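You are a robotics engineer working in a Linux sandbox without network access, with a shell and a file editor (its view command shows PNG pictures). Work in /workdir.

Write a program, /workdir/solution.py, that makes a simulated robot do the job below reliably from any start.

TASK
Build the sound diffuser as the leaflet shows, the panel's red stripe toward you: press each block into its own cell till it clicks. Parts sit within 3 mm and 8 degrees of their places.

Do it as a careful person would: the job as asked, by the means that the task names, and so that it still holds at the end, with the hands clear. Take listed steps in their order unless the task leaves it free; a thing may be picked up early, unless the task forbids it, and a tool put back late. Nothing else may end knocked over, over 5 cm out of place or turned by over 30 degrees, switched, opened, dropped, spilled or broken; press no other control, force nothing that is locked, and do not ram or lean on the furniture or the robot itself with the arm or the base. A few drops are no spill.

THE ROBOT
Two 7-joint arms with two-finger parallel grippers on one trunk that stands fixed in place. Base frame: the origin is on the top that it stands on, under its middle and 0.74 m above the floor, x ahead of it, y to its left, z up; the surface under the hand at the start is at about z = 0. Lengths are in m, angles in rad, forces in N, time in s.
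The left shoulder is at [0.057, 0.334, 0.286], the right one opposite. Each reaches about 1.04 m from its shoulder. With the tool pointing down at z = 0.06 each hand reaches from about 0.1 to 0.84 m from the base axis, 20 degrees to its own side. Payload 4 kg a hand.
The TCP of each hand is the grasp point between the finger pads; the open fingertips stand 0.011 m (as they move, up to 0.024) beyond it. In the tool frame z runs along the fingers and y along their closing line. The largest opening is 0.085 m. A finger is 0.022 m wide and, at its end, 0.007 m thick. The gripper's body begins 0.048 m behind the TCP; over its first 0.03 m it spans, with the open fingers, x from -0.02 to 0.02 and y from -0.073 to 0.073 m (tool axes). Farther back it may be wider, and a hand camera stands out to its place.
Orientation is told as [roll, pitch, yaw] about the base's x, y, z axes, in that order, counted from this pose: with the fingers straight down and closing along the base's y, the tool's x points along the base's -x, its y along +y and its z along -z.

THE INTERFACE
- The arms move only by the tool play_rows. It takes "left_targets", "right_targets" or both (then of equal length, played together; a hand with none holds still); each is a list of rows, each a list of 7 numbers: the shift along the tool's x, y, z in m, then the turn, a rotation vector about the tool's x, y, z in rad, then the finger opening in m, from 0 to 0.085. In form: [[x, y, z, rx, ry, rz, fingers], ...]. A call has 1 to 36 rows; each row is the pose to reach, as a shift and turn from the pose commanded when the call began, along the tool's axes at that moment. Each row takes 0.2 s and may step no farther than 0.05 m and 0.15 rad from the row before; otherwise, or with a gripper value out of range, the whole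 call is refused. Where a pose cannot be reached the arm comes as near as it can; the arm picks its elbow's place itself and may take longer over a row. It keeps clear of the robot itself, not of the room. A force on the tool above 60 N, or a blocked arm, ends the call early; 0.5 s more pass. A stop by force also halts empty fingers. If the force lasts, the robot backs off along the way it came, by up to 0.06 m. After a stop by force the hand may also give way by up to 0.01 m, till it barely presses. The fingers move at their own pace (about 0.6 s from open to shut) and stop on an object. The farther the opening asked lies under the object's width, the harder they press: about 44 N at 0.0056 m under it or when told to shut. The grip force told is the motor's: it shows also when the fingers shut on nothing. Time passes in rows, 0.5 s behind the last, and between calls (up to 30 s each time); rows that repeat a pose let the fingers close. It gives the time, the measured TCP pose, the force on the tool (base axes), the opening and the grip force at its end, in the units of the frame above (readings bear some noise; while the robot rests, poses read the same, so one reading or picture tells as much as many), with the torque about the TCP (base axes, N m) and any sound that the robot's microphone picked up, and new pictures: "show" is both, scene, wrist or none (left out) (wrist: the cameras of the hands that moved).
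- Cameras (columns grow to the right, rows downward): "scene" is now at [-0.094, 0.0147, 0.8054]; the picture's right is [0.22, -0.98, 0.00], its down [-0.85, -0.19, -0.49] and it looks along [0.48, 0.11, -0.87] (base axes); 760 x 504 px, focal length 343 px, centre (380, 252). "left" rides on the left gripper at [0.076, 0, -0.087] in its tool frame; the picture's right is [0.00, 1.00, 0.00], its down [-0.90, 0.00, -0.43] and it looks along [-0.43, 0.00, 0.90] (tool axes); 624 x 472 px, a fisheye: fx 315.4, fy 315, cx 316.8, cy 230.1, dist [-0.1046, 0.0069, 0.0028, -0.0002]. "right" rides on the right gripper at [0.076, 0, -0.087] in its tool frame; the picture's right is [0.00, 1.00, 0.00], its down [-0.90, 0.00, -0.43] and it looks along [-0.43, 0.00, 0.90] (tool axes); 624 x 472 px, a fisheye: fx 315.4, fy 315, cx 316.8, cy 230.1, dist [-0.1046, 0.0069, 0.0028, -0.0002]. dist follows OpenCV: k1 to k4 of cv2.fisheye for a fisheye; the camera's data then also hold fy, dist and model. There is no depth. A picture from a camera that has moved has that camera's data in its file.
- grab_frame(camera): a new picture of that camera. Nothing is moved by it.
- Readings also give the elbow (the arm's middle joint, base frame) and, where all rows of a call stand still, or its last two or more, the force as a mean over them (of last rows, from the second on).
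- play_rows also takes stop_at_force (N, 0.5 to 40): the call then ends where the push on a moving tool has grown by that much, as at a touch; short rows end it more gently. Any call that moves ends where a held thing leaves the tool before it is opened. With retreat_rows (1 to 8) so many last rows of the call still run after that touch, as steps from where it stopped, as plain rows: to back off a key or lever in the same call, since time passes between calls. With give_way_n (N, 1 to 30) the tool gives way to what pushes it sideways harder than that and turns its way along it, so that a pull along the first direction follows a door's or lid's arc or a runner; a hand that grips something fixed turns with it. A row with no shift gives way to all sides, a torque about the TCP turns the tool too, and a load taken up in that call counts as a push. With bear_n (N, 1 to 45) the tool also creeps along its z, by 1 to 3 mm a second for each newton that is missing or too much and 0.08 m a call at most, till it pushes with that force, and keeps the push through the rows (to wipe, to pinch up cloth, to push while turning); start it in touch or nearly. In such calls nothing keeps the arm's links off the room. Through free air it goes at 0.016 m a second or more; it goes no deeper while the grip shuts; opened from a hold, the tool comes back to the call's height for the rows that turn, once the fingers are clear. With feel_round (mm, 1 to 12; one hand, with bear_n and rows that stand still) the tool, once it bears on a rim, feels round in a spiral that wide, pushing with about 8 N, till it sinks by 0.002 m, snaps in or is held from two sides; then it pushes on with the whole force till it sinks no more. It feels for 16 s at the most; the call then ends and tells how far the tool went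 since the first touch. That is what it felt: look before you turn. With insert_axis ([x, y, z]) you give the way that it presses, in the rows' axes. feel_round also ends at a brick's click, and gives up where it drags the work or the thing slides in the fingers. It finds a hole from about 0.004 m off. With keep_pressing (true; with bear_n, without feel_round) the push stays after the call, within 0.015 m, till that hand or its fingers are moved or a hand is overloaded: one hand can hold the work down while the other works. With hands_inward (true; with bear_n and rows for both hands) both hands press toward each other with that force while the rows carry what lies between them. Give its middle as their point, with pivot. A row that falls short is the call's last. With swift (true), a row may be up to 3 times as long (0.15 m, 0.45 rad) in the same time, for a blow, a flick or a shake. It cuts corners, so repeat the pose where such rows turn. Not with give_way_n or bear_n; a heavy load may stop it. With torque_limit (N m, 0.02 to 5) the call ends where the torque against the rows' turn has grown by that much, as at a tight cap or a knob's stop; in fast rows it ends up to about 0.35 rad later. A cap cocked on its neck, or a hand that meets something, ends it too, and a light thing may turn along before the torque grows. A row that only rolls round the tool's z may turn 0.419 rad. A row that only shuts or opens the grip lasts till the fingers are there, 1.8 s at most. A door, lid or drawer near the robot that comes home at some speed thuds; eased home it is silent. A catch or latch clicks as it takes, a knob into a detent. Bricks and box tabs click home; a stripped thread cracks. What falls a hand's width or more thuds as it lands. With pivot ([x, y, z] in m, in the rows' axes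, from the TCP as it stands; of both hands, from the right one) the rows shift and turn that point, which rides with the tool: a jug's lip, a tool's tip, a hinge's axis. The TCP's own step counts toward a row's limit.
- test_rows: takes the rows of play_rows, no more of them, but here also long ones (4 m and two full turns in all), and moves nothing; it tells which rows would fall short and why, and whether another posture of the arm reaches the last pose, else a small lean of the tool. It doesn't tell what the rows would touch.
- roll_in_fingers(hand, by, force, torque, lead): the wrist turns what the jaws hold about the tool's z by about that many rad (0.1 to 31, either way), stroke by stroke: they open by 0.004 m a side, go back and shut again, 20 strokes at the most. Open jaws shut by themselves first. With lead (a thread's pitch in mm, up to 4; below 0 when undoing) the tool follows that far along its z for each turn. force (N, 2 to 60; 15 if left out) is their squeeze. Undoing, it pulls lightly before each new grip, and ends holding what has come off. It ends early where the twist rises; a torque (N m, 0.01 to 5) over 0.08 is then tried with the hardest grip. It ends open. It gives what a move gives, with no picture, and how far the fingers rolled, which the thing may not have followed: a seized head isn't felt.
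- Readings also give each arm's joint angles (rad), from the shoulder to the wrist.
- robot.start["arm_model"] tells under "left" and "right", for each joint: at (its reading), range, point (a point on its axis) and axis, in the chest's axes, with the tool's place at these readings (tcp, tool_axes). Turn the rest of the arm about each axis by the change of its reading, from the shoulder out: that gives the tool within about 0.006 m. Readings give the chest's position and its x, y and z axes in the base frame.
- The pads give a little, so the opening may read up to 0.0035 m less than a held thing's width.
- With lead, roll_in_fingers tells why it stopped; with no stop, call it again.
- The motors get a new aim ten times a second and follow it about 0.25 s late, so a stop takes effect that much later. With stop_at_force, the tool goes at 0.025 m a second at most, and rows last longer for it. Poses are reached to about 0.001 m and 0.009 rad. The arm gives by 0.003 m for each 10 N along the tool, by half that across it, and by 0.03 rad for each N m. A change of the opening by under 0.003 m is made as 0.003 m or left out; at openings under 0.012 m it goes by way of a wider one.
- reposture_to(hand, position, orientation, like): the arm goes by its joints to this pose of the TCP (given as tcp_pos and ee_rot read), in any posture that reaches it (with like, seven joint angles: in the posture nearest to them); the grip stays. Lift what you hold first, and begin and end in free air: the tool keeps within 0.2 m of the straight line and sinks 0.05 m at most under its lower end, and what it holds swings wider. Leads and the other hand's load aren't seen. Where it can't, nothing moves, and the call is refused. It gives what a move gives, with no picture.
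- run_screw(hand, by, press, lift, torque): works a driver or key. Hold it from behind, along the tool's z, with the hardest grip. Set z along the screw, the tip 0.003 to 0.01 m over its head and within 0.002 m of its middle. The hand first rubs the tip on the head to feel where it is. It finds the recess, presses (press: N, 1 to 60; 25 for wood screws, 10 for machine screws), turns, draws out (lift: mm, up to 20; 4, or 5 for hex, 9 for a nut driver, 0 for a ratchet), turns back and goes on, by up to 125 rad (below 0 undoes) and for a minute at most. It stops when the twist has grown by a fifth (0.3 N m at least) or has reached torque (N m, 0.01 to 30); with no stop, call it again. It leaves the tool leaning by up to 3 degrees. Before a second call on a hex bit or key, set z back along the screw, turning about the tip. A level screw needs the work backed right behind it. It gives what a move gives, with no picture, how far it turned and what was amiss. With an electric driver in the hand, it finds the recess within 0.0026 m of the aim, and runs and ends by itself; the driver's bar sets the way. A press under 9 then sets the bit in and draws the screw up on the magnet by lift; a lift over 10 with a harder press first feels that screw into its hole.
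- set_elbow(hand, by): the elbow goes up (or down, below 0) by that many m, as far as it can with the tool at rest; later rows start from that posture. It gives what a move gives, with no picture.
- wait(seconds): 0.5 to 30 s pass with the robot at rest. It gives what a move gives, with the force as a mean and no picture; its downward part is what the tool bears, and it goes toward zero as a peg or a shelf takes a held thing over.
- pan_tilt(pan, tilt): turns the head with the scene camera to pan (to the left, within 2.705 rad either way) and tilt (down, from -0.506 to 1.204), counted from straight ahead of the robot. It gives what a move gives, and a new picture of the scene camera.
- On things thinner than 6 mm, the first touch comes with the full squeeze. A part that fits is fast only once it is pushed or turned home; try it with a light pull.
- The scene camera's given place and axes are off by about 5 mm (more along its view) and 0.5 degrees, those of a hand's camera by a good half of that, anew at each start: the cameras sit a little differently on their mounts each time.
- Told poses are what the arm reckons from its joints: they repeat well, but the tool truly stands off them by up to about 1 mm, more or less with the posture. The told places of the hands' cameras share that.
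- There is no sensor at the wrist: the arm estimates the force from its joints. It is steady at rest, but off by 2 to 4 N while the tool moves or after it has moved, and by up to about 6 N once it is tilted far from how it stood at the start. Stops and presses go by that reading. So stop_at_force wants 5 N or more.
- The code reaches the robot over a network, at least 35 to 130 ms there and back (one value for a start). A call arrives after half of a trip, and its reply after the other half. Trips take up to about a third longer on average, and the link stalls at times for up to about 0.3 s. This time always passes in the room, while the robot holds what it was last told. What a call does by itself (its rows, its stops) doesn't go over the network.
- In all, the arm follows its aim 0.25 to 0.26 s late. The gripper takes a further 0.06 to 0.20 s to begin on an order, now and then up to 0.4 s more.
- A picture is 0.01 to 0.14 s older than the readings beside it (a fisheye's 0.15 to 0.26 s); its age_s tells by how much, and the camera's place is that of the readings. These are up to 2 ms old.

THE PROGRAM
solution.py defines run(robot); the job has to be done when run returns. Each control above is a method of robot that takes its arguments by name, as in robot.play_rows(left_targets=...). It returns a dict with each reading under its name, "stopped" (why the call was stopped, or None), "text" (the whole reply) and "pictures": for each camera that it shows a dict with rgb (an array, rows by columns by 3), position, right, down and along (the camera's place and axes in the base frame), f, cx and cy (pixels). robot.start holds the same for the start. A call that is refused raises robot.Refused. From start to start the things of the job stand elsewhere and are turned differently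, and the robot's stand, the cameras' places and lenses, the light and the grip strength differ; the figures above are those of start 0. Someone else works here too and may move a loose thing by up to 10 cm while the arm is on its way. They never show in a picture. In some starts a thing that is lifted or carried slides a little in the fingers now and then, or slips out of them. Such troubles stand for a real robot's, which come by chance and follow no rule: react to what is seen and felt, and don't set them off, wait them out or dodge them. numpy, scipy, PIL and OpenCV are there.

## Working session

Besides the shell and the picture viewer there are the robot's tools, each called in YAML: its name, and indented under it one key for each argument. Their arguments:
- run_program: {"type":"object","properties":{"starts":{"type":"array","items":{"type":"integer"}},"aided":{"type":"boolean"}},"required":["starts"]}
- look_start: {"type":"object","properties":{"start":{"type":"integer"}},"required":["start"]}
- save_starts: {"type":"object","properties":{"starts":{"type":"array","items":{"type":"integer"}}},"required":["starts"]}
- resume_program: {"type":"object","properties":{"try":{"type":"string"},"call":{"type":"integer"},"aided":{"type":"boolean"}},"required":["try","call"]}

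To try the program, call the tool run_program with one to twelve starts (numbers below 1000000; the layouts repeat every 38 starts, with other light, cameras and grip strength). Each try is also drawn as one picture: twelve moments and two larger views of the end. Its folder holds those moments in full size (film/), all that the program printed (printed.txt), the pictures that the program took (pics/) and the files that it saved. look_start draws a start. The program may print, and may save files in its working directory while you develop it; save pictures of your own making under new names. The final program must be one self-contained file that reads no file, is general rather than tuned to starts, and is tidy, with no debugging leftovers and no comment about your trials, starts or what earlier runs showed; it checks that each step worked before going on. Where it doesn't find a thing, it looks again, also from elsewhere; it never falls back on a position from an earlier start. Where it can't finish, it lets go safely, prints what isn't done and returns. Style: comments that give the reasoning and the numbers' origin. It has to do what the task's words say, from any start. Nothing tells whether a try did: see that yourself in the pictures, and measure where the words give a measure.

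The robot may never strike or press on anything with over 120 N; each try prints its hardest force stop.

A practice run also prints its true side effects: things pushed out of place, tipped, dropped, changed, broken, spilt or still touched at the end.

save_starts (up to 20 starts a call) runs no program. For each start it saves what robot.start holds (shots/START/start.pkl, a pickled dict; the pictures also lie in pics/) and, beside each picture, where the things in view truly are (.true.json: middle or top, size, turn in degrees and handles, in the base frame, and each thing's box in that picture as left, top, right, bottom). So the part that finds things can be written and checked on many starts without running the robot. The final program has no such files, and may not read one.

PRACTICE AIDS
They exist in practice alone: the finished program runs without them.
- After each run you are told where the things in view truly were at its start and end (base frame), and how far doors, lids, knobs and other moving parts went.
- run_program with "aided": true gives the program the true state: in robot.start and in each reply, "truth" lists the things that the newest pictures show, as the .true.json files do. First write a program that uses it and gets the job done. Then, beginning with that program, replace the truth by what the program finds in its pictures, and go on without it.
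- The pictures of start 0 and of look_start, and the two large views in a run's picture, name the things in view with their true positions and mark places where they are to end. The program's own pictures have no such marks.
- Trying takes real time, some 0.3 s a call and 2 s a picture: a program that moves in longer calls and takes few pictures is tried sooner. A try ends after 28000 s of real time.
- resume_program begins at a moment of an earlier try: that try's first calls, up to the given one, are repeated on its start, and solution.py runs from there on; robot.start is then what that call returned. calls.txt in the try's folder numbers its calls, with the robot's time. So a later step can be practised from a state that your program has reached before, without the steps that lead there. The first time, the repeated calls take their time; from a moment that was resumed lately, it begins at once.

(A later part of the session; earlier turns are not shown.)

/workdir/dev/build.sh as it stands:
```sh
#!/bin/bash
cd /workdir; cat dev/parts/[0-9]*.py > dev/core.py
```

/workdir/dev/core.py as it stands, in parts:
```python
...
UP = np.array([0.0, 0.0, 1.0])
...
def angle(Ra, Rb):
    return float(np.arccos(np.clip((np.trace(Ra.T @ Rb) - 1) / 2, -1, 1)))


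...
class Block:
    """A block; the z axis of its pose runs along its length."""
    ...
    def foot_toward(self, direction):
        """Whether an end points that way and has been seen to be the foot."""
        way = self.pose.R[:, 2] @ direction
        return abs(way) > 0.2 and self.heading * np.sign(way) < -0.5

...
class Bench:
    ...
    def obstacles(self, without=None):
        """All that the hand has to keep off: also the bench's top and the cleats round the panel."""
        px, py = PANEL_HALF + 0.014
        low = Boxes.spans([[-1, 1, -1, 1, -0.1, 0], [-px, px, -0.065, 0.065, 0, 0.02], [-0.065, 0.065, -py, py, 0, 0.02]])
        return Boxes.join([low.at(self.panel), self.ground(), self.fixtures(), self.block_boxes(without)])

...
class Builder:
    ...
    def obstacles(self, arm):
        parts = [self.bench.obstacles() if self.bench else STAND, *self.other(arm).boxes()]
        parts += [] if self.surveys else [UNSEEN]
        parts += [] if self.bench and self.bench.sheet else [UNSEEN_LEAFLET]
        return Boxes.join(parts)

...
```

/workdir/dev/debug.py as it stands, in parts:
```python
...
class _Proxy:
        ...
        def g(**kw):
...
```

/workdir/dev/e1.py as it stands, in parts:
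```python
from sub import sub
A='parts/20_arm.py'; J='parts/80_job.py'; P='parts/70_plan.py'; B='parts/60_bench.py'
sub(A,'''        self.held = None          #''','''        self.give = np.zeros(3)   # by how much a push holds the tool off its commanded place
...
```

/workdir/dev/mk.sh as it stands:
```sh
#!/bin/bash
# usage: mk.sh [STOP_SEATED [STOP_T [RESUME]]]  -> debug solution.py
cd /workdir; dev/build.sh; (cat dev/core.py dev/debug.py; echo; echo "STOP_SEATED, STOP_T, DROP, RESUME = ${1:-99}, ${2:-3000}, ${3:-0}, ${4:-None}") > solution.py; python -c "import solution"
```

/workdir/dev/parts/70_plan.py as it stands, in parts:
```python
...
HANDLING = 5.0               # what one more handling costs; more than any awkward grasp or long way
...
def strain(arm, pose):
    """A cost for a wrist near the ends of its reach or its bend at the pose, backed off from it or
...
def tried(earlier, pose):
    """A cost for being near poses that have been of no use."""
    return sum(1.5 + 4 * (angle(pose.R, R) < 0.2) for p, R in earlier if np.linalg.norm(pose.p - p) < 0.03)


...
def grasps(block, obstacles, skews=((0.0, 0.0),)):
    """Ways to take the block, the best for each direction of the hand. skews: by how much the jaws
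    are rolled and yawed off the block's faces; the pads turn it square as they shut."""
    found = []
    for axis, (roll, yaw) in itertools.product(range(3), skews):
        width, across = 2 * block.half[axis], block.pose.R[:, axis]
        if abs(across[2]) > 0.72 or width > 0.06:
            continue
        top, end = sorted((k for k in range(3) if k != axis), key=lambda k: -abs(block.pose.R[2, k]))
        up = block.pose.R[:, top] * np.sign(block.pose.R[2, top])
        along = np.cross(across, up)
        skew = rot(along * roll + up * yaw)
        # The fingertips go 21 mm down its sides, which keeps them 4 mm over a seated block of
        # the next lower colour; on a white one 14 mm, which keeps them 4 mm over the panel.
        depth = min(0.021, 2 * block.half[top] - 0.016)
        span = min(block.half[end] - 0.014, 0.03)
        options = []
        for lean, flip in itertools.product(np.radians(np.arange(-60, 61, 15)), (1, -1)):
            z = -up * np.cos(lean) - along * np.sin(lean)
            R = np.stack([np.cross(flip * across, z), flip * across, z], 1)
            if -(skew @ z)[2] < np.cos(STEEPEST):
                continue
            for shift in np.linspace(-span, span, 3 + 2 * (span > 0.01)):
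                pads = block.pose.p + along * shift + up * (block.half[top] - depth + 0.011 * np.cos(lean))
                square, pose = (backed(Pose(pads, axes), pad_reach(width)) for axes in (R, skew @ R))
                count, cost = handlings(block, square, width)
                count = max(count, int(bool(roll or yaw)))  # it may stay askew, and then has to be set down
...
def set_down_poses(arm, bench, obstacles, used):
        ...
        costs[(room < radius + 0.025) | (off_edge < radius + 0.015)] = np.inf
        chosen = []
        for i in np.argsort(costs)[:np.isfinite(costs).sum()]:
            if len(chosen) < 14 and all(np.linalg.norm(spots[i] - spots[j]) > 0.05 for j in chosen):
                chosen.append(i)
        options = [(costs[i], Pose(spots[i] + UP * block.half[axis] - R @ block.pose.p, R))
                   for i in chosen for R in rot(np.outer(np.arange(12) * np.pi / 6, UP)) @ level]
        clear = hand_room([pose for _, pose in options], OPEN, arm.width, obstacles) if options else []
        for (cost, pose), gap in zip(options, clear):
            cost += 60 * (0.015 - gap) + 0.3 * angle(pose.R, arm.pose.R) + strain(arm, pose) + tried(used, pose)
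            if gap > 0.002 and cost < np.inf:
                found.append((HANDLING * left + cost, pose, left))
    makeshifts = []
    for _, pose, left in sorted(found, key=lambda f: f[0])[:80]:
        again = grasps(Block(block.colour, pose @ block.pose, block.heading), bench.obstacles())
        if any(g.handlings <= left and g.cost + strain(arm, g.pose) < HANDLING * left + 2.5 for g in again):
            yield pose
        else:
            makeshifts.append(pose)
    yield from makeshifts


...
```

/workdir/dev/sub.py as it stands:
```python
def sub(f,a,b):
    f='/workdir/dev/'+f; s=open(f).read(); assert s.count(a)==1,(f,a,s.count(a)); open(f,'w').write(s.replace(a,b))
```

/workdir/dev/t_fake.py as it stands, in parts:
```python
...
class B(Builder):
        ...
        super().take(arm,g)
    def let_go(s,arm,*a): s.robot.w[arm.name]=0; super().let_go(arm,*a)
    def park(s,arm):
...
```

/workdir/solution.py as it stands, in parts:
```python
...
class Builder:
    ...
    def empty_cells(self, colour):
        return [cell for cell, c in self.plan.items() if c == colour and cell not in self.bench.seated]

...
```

```bash
cd /workdir/dev; python - <<'E'
from sub import sub
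f='parts/70_plan.py'
sub(f,'''    found = []
    for axis, left in enumerate((1, 1, 2 if block.foot_toward(-UP) else 0)):  # the handlings left after it
''','''    queue = []
    for axis, left in enumerate((1, 1, 2 if block.foot_toward(-UP) else 0)):  # the handlings left after it
''')
sub(f,'''        for (cost, pose), gap in zip(options, clear):
            cost += 60 * (0.015 - gap) + 0.3 * angle(pose.R, arm.pose.R) + strain(arm, pose) + tried(used, pose)
            if gap > 0.002 and cost < np.inf:
                found.append((HANDLING * left + cost, pose, left))
    makeshifts = []
    for _, pose, left in sorted(found, key=lambda f: f[0])[:80]:
        again = grasps(Block(block.colour, pose @ block.pose, block.heading), bench.obstacles())
        if any(g.handlings <= left and g.cost + strain(arm, g.pose) < HANDLING * left + 2.5 for g in again):
            yield pose
        else:
            makeshifts.append(pose)
    yield from makeshifts
''','''        found = []
        for (cost, pose), gap in zip(options, clear):
            cost += 60 * (0.015 - gap) + 0.3 * angle(pose.R, arm.pose.R) + strain(arm, pose) + tried(used, pose)
            cost += 3 * HANDLING * (left == 2)  # standing it on its head again is the last resort
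            if gap > 0.002 and cost < np.inf:
                found.append((cost + HANDLING * left, cost, pose))
        queue += sorted(found, key=lambda entry: entry[0])[:30]
    # The cost of the next grasp takes long to work out, so that is done only for the pose that leads.
    while queue:
        _, cost, pose = queue.pop(min(range(len(queue)), key=lambda i: queue[i][0]))
        if cost is None:
            yield pose
            continue
        again = grasps(Block(block.colour, pose @ block.pose, block.heading), bench.obstacles())
        queue.append((cost + min([g.cost + strain(arm, g.pose) for g in again] + [4 * HANDLING]), None, pose))
''')
E
./build.sh; (timeout 560 python t_fake.py $(seq 0 2 37) > f0.log 2>&1 &  timeout 560 python t_fake.py $(seq 1 2 37) > f1.log 2>&1; wait); cat f0.log f1.log
```

```text
Trying again: no brown block is in sight and in reach
Trying again: no brown block is in sight and in reach
Trying again: no brown block is in sight and in reach
Trying again: no brown block is in sight and in reach
Trying again: no brown block is in sight and in reach
Trying again: no brown block is in sight and in reach
Trying again: no brown block is in sight and in reach
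Trying again: no brown block is in sight and in reach
Trying again: no brown block is in sight and in reach
Trying again: no brown block is in sight and in reach
Trying again: no brown block is in sight and in reach
Trying again: no brown block is in sight and in reach
Trying again: no brown block is in sight and in reach
Trying again: no brown block is in sight and in reach
Trying again: no brown block is in sight and in reach
Trying again: no brown block is in sight and in reach
Trying again: no brown block is in sight and in reach
Trying again: no brown block is in sight and in reach
Trying again: no brown block is in sight and in reach
Trying again: no brown block is in sight and in reach
Trying again: no brown block is in sight and in reach
Trying again: no brown block is in sight and in reach
Trying again: no brown block is in sight and in reach
Trying again: no brown block is in sight and in reach
STOP a brown block cannot be placed
0 seated 16 takes 28 parks 57 pics 280 rep 2 elb 50 calls 590 t 1732 cpu 21
Trying again: no brown block is in sight and in reach
Trying again: no brown block is in sight and in reach
Trying again: no brown block is in sight and in reach
Trying again: no brown block is in sight and in reach
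Trying again: no brown block is in sight and in reach
Trying again: no brown block is in sight and in reach
Trying again: no brown block is in sight and in reach
Trying again: no brown block is in sight and in reach
Trying again: no brown block is in sight and in reach
Trying again: no brown block is in sight and in reach
Trying again: no brown block is in sight and in reach
Trying again: no brown block is in sight and in reach
Trying again: no brown block is in sight and in reach
Trying again: no brown block is in sight and in reach
Trying again: no brown block is in sight and in reach
Trying again: no brown block is in sight and in reach
Trying again: no brown block is in sight and in reach
Trying again: no brown block is in sight and in reach
Trying again: no brown block is in sight and in reach
Trying again: no brown block is in sight and in reach
Trying again: no brown block is in sight and in reach
Trying again: no brown block is in sight and in reach
Trying again: no brown block is in sight and in reach
Trying again: no brown block is in sight and in reach
STOP a brown block cannot be placed
2 seated 16 takes 35 parks 58 pics 301 rep 4 elb 54 calls 667 t 1933 cpu 41
4 seated 17 takes 35 parks 6 pics 101 rep 2 elb 25 calls 414 t 988 cpu 24
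6 seated 17 takes 37 parks 11 pics 107 rep 6 elb 28 calls 437 t 1067 cpu 21
8 seated 17 takes 37 parks 9 pics 108 rep 5 elb 29 calls 439 t 1073 cpu 20
10 seated 17 takes 35 parks 6 pics 102 rep 3 elb 30 calls 411 t 972 cpu 20
Trying again: no brown block is in sight and in reach
Trying again: no brown block is in sight and in reach
Trying again: no brown block is in sight and in reach
Trying again: no brown block is in sight and in reach
Trying again: no brown block is in sight and in reach
Trying again: no brown block is in sight and in reach
Trying again: no brown block is in sight and in reach
Trying again: no brown block is in sight and in reach
Trying again: no brown block is in sight and in reach
Trying again: no brown block is in sight and in reach
Trying again: no brown block is in sight and in reach
Trying again: no brown block is in sight and in reach
Trying again: no brown block is in sight and in reach
Trying again: no brown block is in sight and in reach
Trying again: no brown block is in sight and in reach
Trying again: no brown block is in sight and in reach
Trying again: no brown block is in sight and in reach
Trying again: no brown block is in sight and in reach
Trying again: no brown block is in sight and in reach
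Trying again: no brown block is in sight and in reach
Trying again: no brown block is in sight and in reach
Trying again: no brown block is in sight and in reach
Trying again: no brown block is in sight and in reach
Trying again: no brown block is in sight and in reach
STOP a brown block cannot be placed
12 seated 16 takes 35 parks 59 pics 300 rep 4 elb 49 calls 660 t 1901 cpu 26
Trying again: no way for the left arm
14 seated 17 takes 39 parks 6 pics 117 rep 2 elb 35 calls 457 t 1089 cpu 29
Trying again: no brown block is in sight and in reach
Trying again: no brown block is in sight and in reach
Trying again: no brown block is in sight and in reach
Trying again: no brown block is in sight and in reach
Trying again: no brown block is in sight and in reach
Trying again: no brown block is in sight and in reach
Trying again: no brown block is in sight and in reach
Trying again: no brown block is in sight and in reach
Trying again: no brown block is in sight and in reach
Trying again: no brown block is in sight and in reach
Trying again: no brown block is in sight and in reach
Trying again: no brown block is in sight and in reach
Trying again: no brown block is in sight and in reach
Trying again: no brown block is in sight and in reach
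Trying again: no brown block is in sight and in reach
Trying again: no brown block is in sight and in reach
Trying again: no brown block is in sight and in reach
Trying again: no brown block is in sight and in reach
Trying again: no brown block is in sight and in reach
Trying again: no brown block is in sight and in reach
Trying again: no brown block is in sight and in reach
Trying again: no brown block is in sight and in reach
Trying again: no brown block is in sight and in reach
Trying again: no brown block is in sight and in reach
STOP a brown block cannot be placed
16 seated 16 takes 29 parks 58 pics 282 rep 3 elb 50 calls 597 t 1746 cpu 19
18 seated 17 takes 37 parks 7 pics 109 rep 3 elb 30 calls 432 t 1029 cpu 17
Trying again: no brown block is in sight and in reach
Trying again: no brown block is in sight and in reach
Trying again: no brown block is in sight and in reach
Trying again: no brown block is in sight and in reach
Trying again: no brown block is in sight and in reach
Trying again: no brown block is in sight and in reach
Trying again: no brown block is in sight and in reach
Trying again: no brown block is in sight and in reach
Trying again: no brown block is in sight and in reach
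Trying again: no brown block is in sight and in reach
Trying again: no brown block is in sight and in reach
Trying again: no brown block is in sight and in reach
Trying again: no brown block is in sight and in reach
Trying again: no brown block is in sight and in reach
Trying again: no brown block is in sight and in reach
Trying again: no brown block is in sight and in reach
Trying again: no brown block is in sight and in reach
Trying again: no brown block is in sight and in reach
Trying again: no brown block is in sight and in reach
Trying again: no brown block is in sight and in reach
Trying again: no brown block is in sight and in reach
Trying again: no brown block is in sight and in reach
Trying again: no brown block is in sight and in reach
Trying again: no brown block is in sight and in reach
STOP a brown block cannot be placed
20 seated 16 takes 37 parks 58 pics 307 rep 6 elb 51 calls 684 t 1975 cpu 35
Trying again: no brown block is in sight and in reach
Trying again: no brown block is in sight and in reach
   !! falls short left [ 0.162 -0.172  0.174]
Trying again: the fingers touched something on their way down
   !! falls short left [0.378 0.11  0.344]
Trying again: the left arm was stopped on its way
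   !! falls short left [0.331 0.358 0.325]
Trying again: the left arm was stopped on its way
22 seated 17 takes 38 parks 11 pics 127 rep 2 elb 37 calls 457 t 1117 cpu 26
Trying again: no brown block is in sight and in reach
Trying again: no brown block is in sight and in reach
Trying again: no brown block is in sight and in reach
Trying again: no brown block is in sight and in reach
Trying again: no brown block is in sight and in reach
Trying again: no brown block is in sight and in reach
Trying again: no brown block is in sight and in reach
Trying again: no brown block is in sight and in reach
Trying again: no brown block is in sight and in reach
Trying again: no brown block is in sight and in reach
Trying again: no brown block is in sight and in reach
Trying again: no brown block is in sight and in reach
Trying again: no brown block is in sight and in reach
Trying again: no brown block is in sight and in reach
Trying again: no brown block is in sight and in reach
Trying again: no brown block is in sight and in reach
Trying again: no brown block is in sight and in reach
Trying again: no brown block is in sight and in reach
Trying again: no brown block is in sight and in reach
Trying again: no brown block is in sight and in reach
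Trying again: no brown block is in sight and in reach
Trying again: no brown block is in sight and in reach
Trying again: no brown block is in sight and in reach
Trying again: no brown block is in sight and in reach
STOP a brown block cannot be placed
24 seated 16 takes 33 parks 58 pics 294 rep 5 elb 55 calls 642 t 1875 cpu 23
   !! falls short right [0.213 0.198 0.19 ]
Trying again: the right arm was stopped on its way
   !! falls short right [ 0.286 -0.284  0.279]
View left out: the right arm was stopped on its way
Trying again: no brown block is in sight and in reach
Trying again: no brown block is in sight and in reach
Trying again: no brown block is in sight and in reach
Trying again: no brown block is in sight and in reach
Trying again: no brown block is in sight and in reach
Trying again: no brown block is in sight and in reach
Trying again: no brown block is in sight and in reach
Trying again: no brown block is in sight and in reach
Trying again: no brown block is in sight and in reach
Trying again: no brown block is in sight and in reach
Trying again: no brown block is in sight and in reach
Trying again: no brown block is in sight and in reach
Trying again: no brown block is in sight and in reach
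Trying again: no brown block is in sight and in reach
Trying again: no brown block is in sight and in reach
Trying again: no brown block is in sight and in reach
Trying again: no brown block is in sight and in reach
Trying again: no brown block is in sight and in reach
Trying again: no brown block is in sight and in reach
Trying again: no brown block is in sight and in reach
Trying again: no brown block is in sight and in reach
Trying again: no brown block is in sight and in reach
Trying again: no brown block is in sight and in reach
Trying again: no brown block is in sight and in reach
STOP a brown block cannot be placed
26 seated 16 takes 32 parks 58 pics 301 rep 3 elb 57 calls 641 t 1876 cpu 30
   !! falls short left [ 0.162 -0.171  0.174]
Trying again: the fingers touched something on their way down
   !! falls short left [0.377 0.11  0.344]
Trying again: the left arm was stopped on its way
   !! falls short left [0.331 0.358 0.325]
Trying again: the left arm was stopped on its way
28 seated 17 takes 37 parks 12 pics 116 rep 3 elb 28 calls 439 t 1054 cpu 23
30 seated 17 takes 41 parks 10 pics 119 rep 4 elb 29 calls 475 t 1119 cpu 30
Trying again: no brown block is in sight and in reach
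Trying again: no brown block is in sight and in reach
Trying again: no brown block is in sight and in reach
Trying again: no brown block is in sight and in reach
Trying again: no brown block is in sight and in reach
Trying again: no brown block is in sight and in reach
Trying again: no brown block is in sight and in reach
Trying again: no brown block is in sight and in reach
Trying again: no brown block is in sight and in reach
Trying again: no brown block is in sight and in reach
Trying again: no brown block is in sight and in reach
Trying again: no brown block is in sight and in reach
Trying again: no brown block is in sight and in reach
Trying again: no brown block is in sight and in reach
Trying again: no brown block is in sight and in reach
Trying again: no brown block is in sight and in reach
Trying again: no brown block is in sight and in reach
Trying again: no brown block is in sight and in reach
Trying again: no brown block is in sight and in reach
Trying again: no brown block is in sight and in reach
Trying again: no brown block is in sight and in reach
Trying again: no brown block is in sight and in reach
Trying again: no brown block is in sight and in reach
Trying again: no brown block is in sight and in reach
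STOP a brown block cannot be placed
32 seated 16 takes 34 parks 56 pics 297 rep 3 elb 54 calls 648 t 1865 cpu 26
Trying again: no brown block is in sight and in reach
Trying again: no brown block is in sight and in reach
Trying again: no brown block is in sight and in reach
Trying again: no brown block is in sight and in reach
Trying again: no brown block is in sight and in reach
Trying again: no brown block is in sight and in reach
Trying again: no brown block is in sight and in reach
Trying again: no brown block is in sight and in reach
Trying again: no brown block is in sight and in reach
Trying again: no brown block is in sight and in reach
Trying again: no brown block is in sight and in reach
Trying again: no brown block is in sight and in reach
Trying again: no brown block is in sight and in reach
Trying again: no brown block is in sight and in reach
Trying again: no brown block is in sight and in reach
Trying again: no brown block is in sight and in reach
Trying again: no brown block is in sight and in reach
Trying again: no brown block is in sight and in reach
Trying again: no brown block is in sight and in reach
Trying again: no brown block is in sight and in reach
Trying again: no brown block is in sight and in reach
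Trying again: no brown block is in sight and in reach
Trying again: no brown block is in sight and in reach
Trying again: no brown block is in sight and in reach
STOP a brown block cannot be placed
34 seated 16 takes 38 parks 53 pics 310 rep 2 elb 60 calls 690 t 1940 cpu 29
   !! falls short left [0.48  0.2   0.056]
Trying again: the left arm was stopped on its way
   !! falls short left [0.48  0.2   0.056]
36 seated 17 takes 37 parks 7 pics 108 rep 4 elb 26 calls 438 t 1048 cpu 17
1 seated 17 takes 35 parks 9 pics 101 rep 3 elb 33 calls 415 t 1007 cpu 26
3 seated 17 takes 33 parks 9 pics 95 rep 4 elb 27 calls 394 t 947 cpu 18
Trying again: no brown block is in sight and in reach
Trying again: no brown block is in sight and in reach
Trying again: no brown block is in sight and in reach
Trying again: no brown block is in sight and in reach
Trying again: no brown block is in sight and in reach
Trying again: no brown block is in sight and in reach
Trying again: no brown block is in sight and in reach
Trying again: no brown block is in sight and in reach
Trying again: no brown block is in sight and in reach
Trying again: no brown block is in sight and in reach
Trying again: no brown block is in sight and in reach
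Trying again: no brown block is in sight and in reach
Trying again: no brown block is in sight and in reach
Trying again: no brown block is in sight and in reach
Trying again: no brown block is in sight and in reach
Trying again: no brown block is in sight and in reach
Trying again: no brown block is in sight and in reach
Trying again: no brown block is in sight and in reach
Trying again: no brown block is in sight and in reach
Trying again: no brown block is in sight and in reach
Trying again: no brown block is in sight and in reach
Trying again: no brown block is in sight and in reach
Trying again: no brown block is in sight and in reach
Trying again: no brown block is in sight and in reach
STOP a brown block cannot be placed
5 seated 16 takes 32 parks 59 pics 293 rep 5 elb 50 calls 633 t 1859 cpu 37
7 seated 17 takes 36 parks 7 pics 104 rep 5 elb 34 calls 422 t 1039 cpu 21
Trying again: no brown block is in sight and in reach
Trying again: no brown block is in sight and in reach
Trying again: no brown block is in sight and in reach
Trying again: no brown block is in sight and in reach
Trying again: no brown block is in sight and in reach
Trying again: no brown block is in sight and in reach
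Trying again: no brown block is in sight and in reach
Trying again: no brown block is in sight and in reach
Trying again: no brown block is in sight and in reach
Trying again: no brown block is in sight and in reach
Trying again: no brown block is in sight and in reach
Trying again: no brown block is in sight and in reach
Trying again: no brown block is in sight and in reach
Trying again: no brown block is in sight and in reach
Trying again: no brown block is in sight and in reach
Trying again: no brown block is in sight and in reach
Trying again: no brown block is in sight and in reach
Trying again: no brown block is in sight and in reach
Trying again: no brown block is in sight and in reach
Trying again: no brown block is in sight and in reach
Trying again: no brown block is in sight and in reach
Trying again: no brown block is in sight and in reach
Trying again: no brown block is in sight and in reach
Trying again: no brown block is in sight and in reach
STOP a brown block cannot be placed
9 seated 16 takes 30 parks 60 pics 287 rep 5 elb 54 calls 618 t 1844 cpu 21
Trying again: no brown block is in sight and in reach
Trying again: no brown block is in sight and in reach
Trying again: no brown block is in sight and in reach
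Trying again: no brown block is in sight and in reach
Trying again: no brown block is in sight and in reach
Trying again: no brown block is in sight and in reach
Trying again: no brown block is in sight and in reach
Trying again: no brown block is in sight and in reach
Trying again: no brown block is in sight and in reach
Trying again: no brown block is in sight and in reach
Trying again: no brown block is in sight and in reach
Trying again: no brown block is in sight and in reach
Trying again: no brown block is in sight and in reach
Trying again: no brown block is in sight and in reach
Trying again: no brown block is in sight and in reach
Trying again: no brown block is in sight and in reach
Trying again: no brown block is in sight and in reach
Trying again: no brown block is in sight and in reach
Trying again: no brown block is in sight and in reach
Trying again: no brown block is in sight and in reach
Trying again: no brown block is in sight and in reach
Trying again: no brown block is in sight and in reach
Trying again: no brown block is in sight and in reach
Trying again: no brown block is in sight and in reach
STOP a brown block cannot be placed
11 seated 16 takes 32 parks 56 pics 292 rep 4 elb 58 calls 633 t 1859 cpu 22
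Trying again: no brown block is in sight and in reach
Trying again: no brown block is in sight and in reach
Trying again: no brown block is in sight and in reach
Trying again: no brown block is in sight and in reach
Trying again: no brown block is in sight and in reach
Trying again: no brown block is in sight and in reach
Trying again: no brown block is in sight and in reach
Trying again: no brown block is in sight and in reach
Trying again: no brown block is in sight and in reach
Trying again: no brown block is in sight and in reach
Trying again: no brown block is in sight and in reach
Trying again: no brown block is in sight and in reach
Trying again: no brown block is in sight and in reach
Trying again: no brown block is in sight and in reach
Trying again: no brown block is in sight and in reach
Trying again: no brown block is in sight and in reach
Trying again: no brown block is in sight and in reach
Trying again: no brown block is in sight and in reach
Trying again: no brown block is in sight and in reach
Trying again: no brown block is in sight and in reach
Trying again: no brown block is in sight and in reach
Trying again: no brown block is in sight and in reach
Trying again: no brown block is in sight and in reach
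Trying again: no brown block is in sight and in reach
STOP a brown block cannot be placed
13 seated 16 takes 35 parks 57 pics 301 rep 6 elb 51 calls 668 t 1949 cpu 43
   !! falls short left [0.6   0.2   0.137]
Trying again: the fingers touched something on their way down
Trying again: the left arm was stopped on its way
15 seated 17 takes 37 parks 8 pics 108 rep 3 elb 33 calls 428 t 1027 cpu 21
17 seated 17 takes 33 parks 10 pics 95 rep 4 elb 24 calls 392 t 948 cpu 15
19 seated 17 takes 41 parks 6 pics 121 rep 2 elb 32 calls 481 t 1146 cpu 38
Trying again: no brown block is in sight and in reach
Trying again: no brown block is in sight and in reach
Trying again: no brown block is in sight and in reach
Trying again: no brown block is in sight and in reach
Trying again: no brown block is in sight and in reach
Trying again: no brown block is in sight and in reach
Trying again: no brown block is in sight and in reach
Trying again: no brown block is in sight and in reach
Trying again: no brown block is in sight and in reach
Trying again: no brown block is in sight and in reach
Trying again: no brown block is in sight and in reach
Trying again: no brown block is in sight and in reach
Trying again: no brown block is in sight and in reach
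Trying again: no brown block is in sight and in reach
Trying again: no brown block is in sight and in reach
Trying again: no brown block is in sight and in reach
Trying again: no brown block is in sight and in reach
Trying again: no brown block is in sight and in reach
Trying again: no brown block is in sight and in reach
Trying again: no brown block is in sight and in reach
Trying again: no brown block is in sight and in reach
Trying again: no brown block is in sight and in reach
Trying again: no brown block is in sight and in reach
Trying again: no brown block is in sight and in reach
STOP a brown block cannot be placed
21 seated 16 takes 35 parks 60 pics 300 rep 5 elb 52 calls 664 t 1919 cpu 28
Trying again: no brown block is in sight and in reach
Trying again: no brown block is in sight and in reach
Trying again: no brown block is in sight and in reach
Trying again: no brown block is in sight and in reach
Trying again: no brown block is in sight and in reach
Trying again: no brown block is in sight and in reach
Trying again: no brown block is in sight and in reach
Trying again: no brown block is in sight and in reach
Trying again: no brown block is in sight and in reach
Trying again: no brown block is in sight and in reach
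Trying again: no brown block is in sight and in reach
Trying again: no brown block is in sight and in reach
Trying again: no brown block is in sight and in reach
Trying again: no brown block is in sight and in reach
Trying again: no brown block is in sight and in reach
Trying again: no brown block is in sight and in reach
Trying again: no brown block is in sight and in reach
Trying again: no brown block is in sight and in reach
Trying again: no brown block is in sight and in reach
Trying again: no brown block is in sight and in reach
Trying again: no brown block is in sight and in reach
Trying again: no brown block is in sight and in reach
Trying again: no brown block is in sight and in reach
Trying again: no brown block is in sight and in reach
STOP a brown block cannot be placed
23 seated 16 takes 30 parks 58 pics 285 rep 5 elb 51 calls 612 t 1826 cpu 25
25 seated 17 takes 38 parks 6 pics 110 rep 3 elb 39 calls 444 t 1070 cpu 17
27 seated 17 takes 37 parks 8 pics 108 rep 4 elb 29 calls 440 t 1068 cpu 21
29 seated 17 takes 36 parks 7 pics 104 rep 4 elb 23 calls 423 t 1002 cpu 24
31 seated 17 takes 40 parks 9 pics 118 rep 3 elb 37 calls 470 t 1139 cpu 22
Trying again: no brown block is in sight and in reach
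Trying again: no brown block is in sight and in reach
Trying again: no brown block is in sight and in reach
Trying again: no brown block is in sight and in reach
Trying again: no brown block is in sight and in reach
Trying again: no brown block is in sight and in reach
Trying again: no brown block is in sight and in reach
Trying again: no brown block is in sight and in reach
Trying again: no brown block is in sight and in reach
Trying again: no brown block is in sight and in reach
Trying again: no brown block is in sight and in reach
Trying again: no brown block is in sight and in reach
Trying again: no brown block is in sight and in reach
Trying again: no brown block is in sight and in reach
Trying again: no brown block is in sight and in reach
Trying again: no brown block is in sight and in reach
Trying again: no brown block is in sight and in reach
Trying again: no brown block is in sight and in reach
Trying again: no brown block is in sight and in reach
Trying again: no brown block is in sight and in reach
Trying again: no brown block is in sight and in reach
Trying again: no brown block is in sight and in reach
Trying again: no brown block is in sight and in reach
Trying again: no brown block is in sight and in reach
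STOP a brown block cannot be placed
33 seated 16 takes 32 parks 56 pics 291 rep 3 elb 60 calls 625 t 1831 cpu 23
Trying again: no brown block is in sight and in reach
Trying again: no brown block is in sight and in reach
Trying again: no brown block is in sight and in reach
Trying again: no brown block is in sight and in reach
Trying again: no brown block is in sight and in reach
Trying again: no brown block is in sight and in reach
Trying again: no brown block is in sight and in reach
Trying again: no brown block is in sight and in reach
Trying again: no brown block is in sight and in reach
Trying again: no brown block is in sight and in reach
Trying again: no brown block is in sight and in reach
Trying again: no brown block is in sight and in reach
Trying again: no brown block is in sight and in reach
Trying again: no brown block is in sight and in reach
Trying again: no brown block is in sight and in reach
Trying again: no brown block is in sight and in reach
Trying again: no brown block is in sight and in reach
Trying again: no brown block is in sight and in reach
Trying again: no brown block is in sight and in reach
Trying again: no brown block is in sight and in reach
Trying again: no brown block is in sight and in reach
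Trying again: no brown block is in sight and in reach
Trying again: no brown block is in sight and in reach
Trying again: no brown block is in sight and in reach
STOP a brown block cannot be placed
35 seated 16 takes 30 parks 58 pics 285 rep 5 elb 51 calls 617 t 1838 cpu 24
Trying again: no brown block is in sight and in reach
Trying again: no brown block is in sight and in reach
Trying again: no brown block is in sight and in reach
Trying again: no brown block is in sight and in reach
Trying again: no brown block is in sight and in reach
Trying again: no brown block is in sight and in reach
Trying again: no brown block is in sight and in reach
Trying again: no brown block is in sight and in reach
Trying again: no brown block is in sight and in reach
Trying again: no brown block is in sight and in reach
Trying again: no brown block is in sight and in reach
Trying again: no brown block is in sight and in reach
Trying again: no brown block is in sight and in reach
Trying again: no brown block is in sight and in reach
Trying again: no brown block is in sight and in reach
Trying again: no brown block is in sight and in reach
Trying again: no brown block is in sight and in reach
Trying again: no brown block is in sight and in reach
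Trying again: no brown block is in sight and in reach
Trying again: no brown block is in sight and in reach
Trying again: no brown block is in sight and in reach
Trying again: no brown block is in sight and in reach
Trying again: no brown block is in sight and in reach
Trying again: no brown block is in sight and in reach
STOP a brown block cannot be placed
37 seated 16 takes 33 parks 59 pics 294 rep 5 elb 49 calls 639 t 1862 cpu 25
```

```bash
cd /workdir/dev; python - <<'E'
from sub import sub
sub('t_fake.py','''    def let_go(s,arm,*a)''','''    def empty_cells(s,c):
        return super().empty_cells(c) if any(b.colour==c for b in s.bench.loose) or any(a.held for a in s.arms) else []
    def let_go(s,arm,*a)''')
E
./mk.sh 99 3500 0.35; tail -2 ../solution.py
```

```text
STOP_SEATED, STOP_T, DROP, RESUME = 99, 3500, 0.35, None
```

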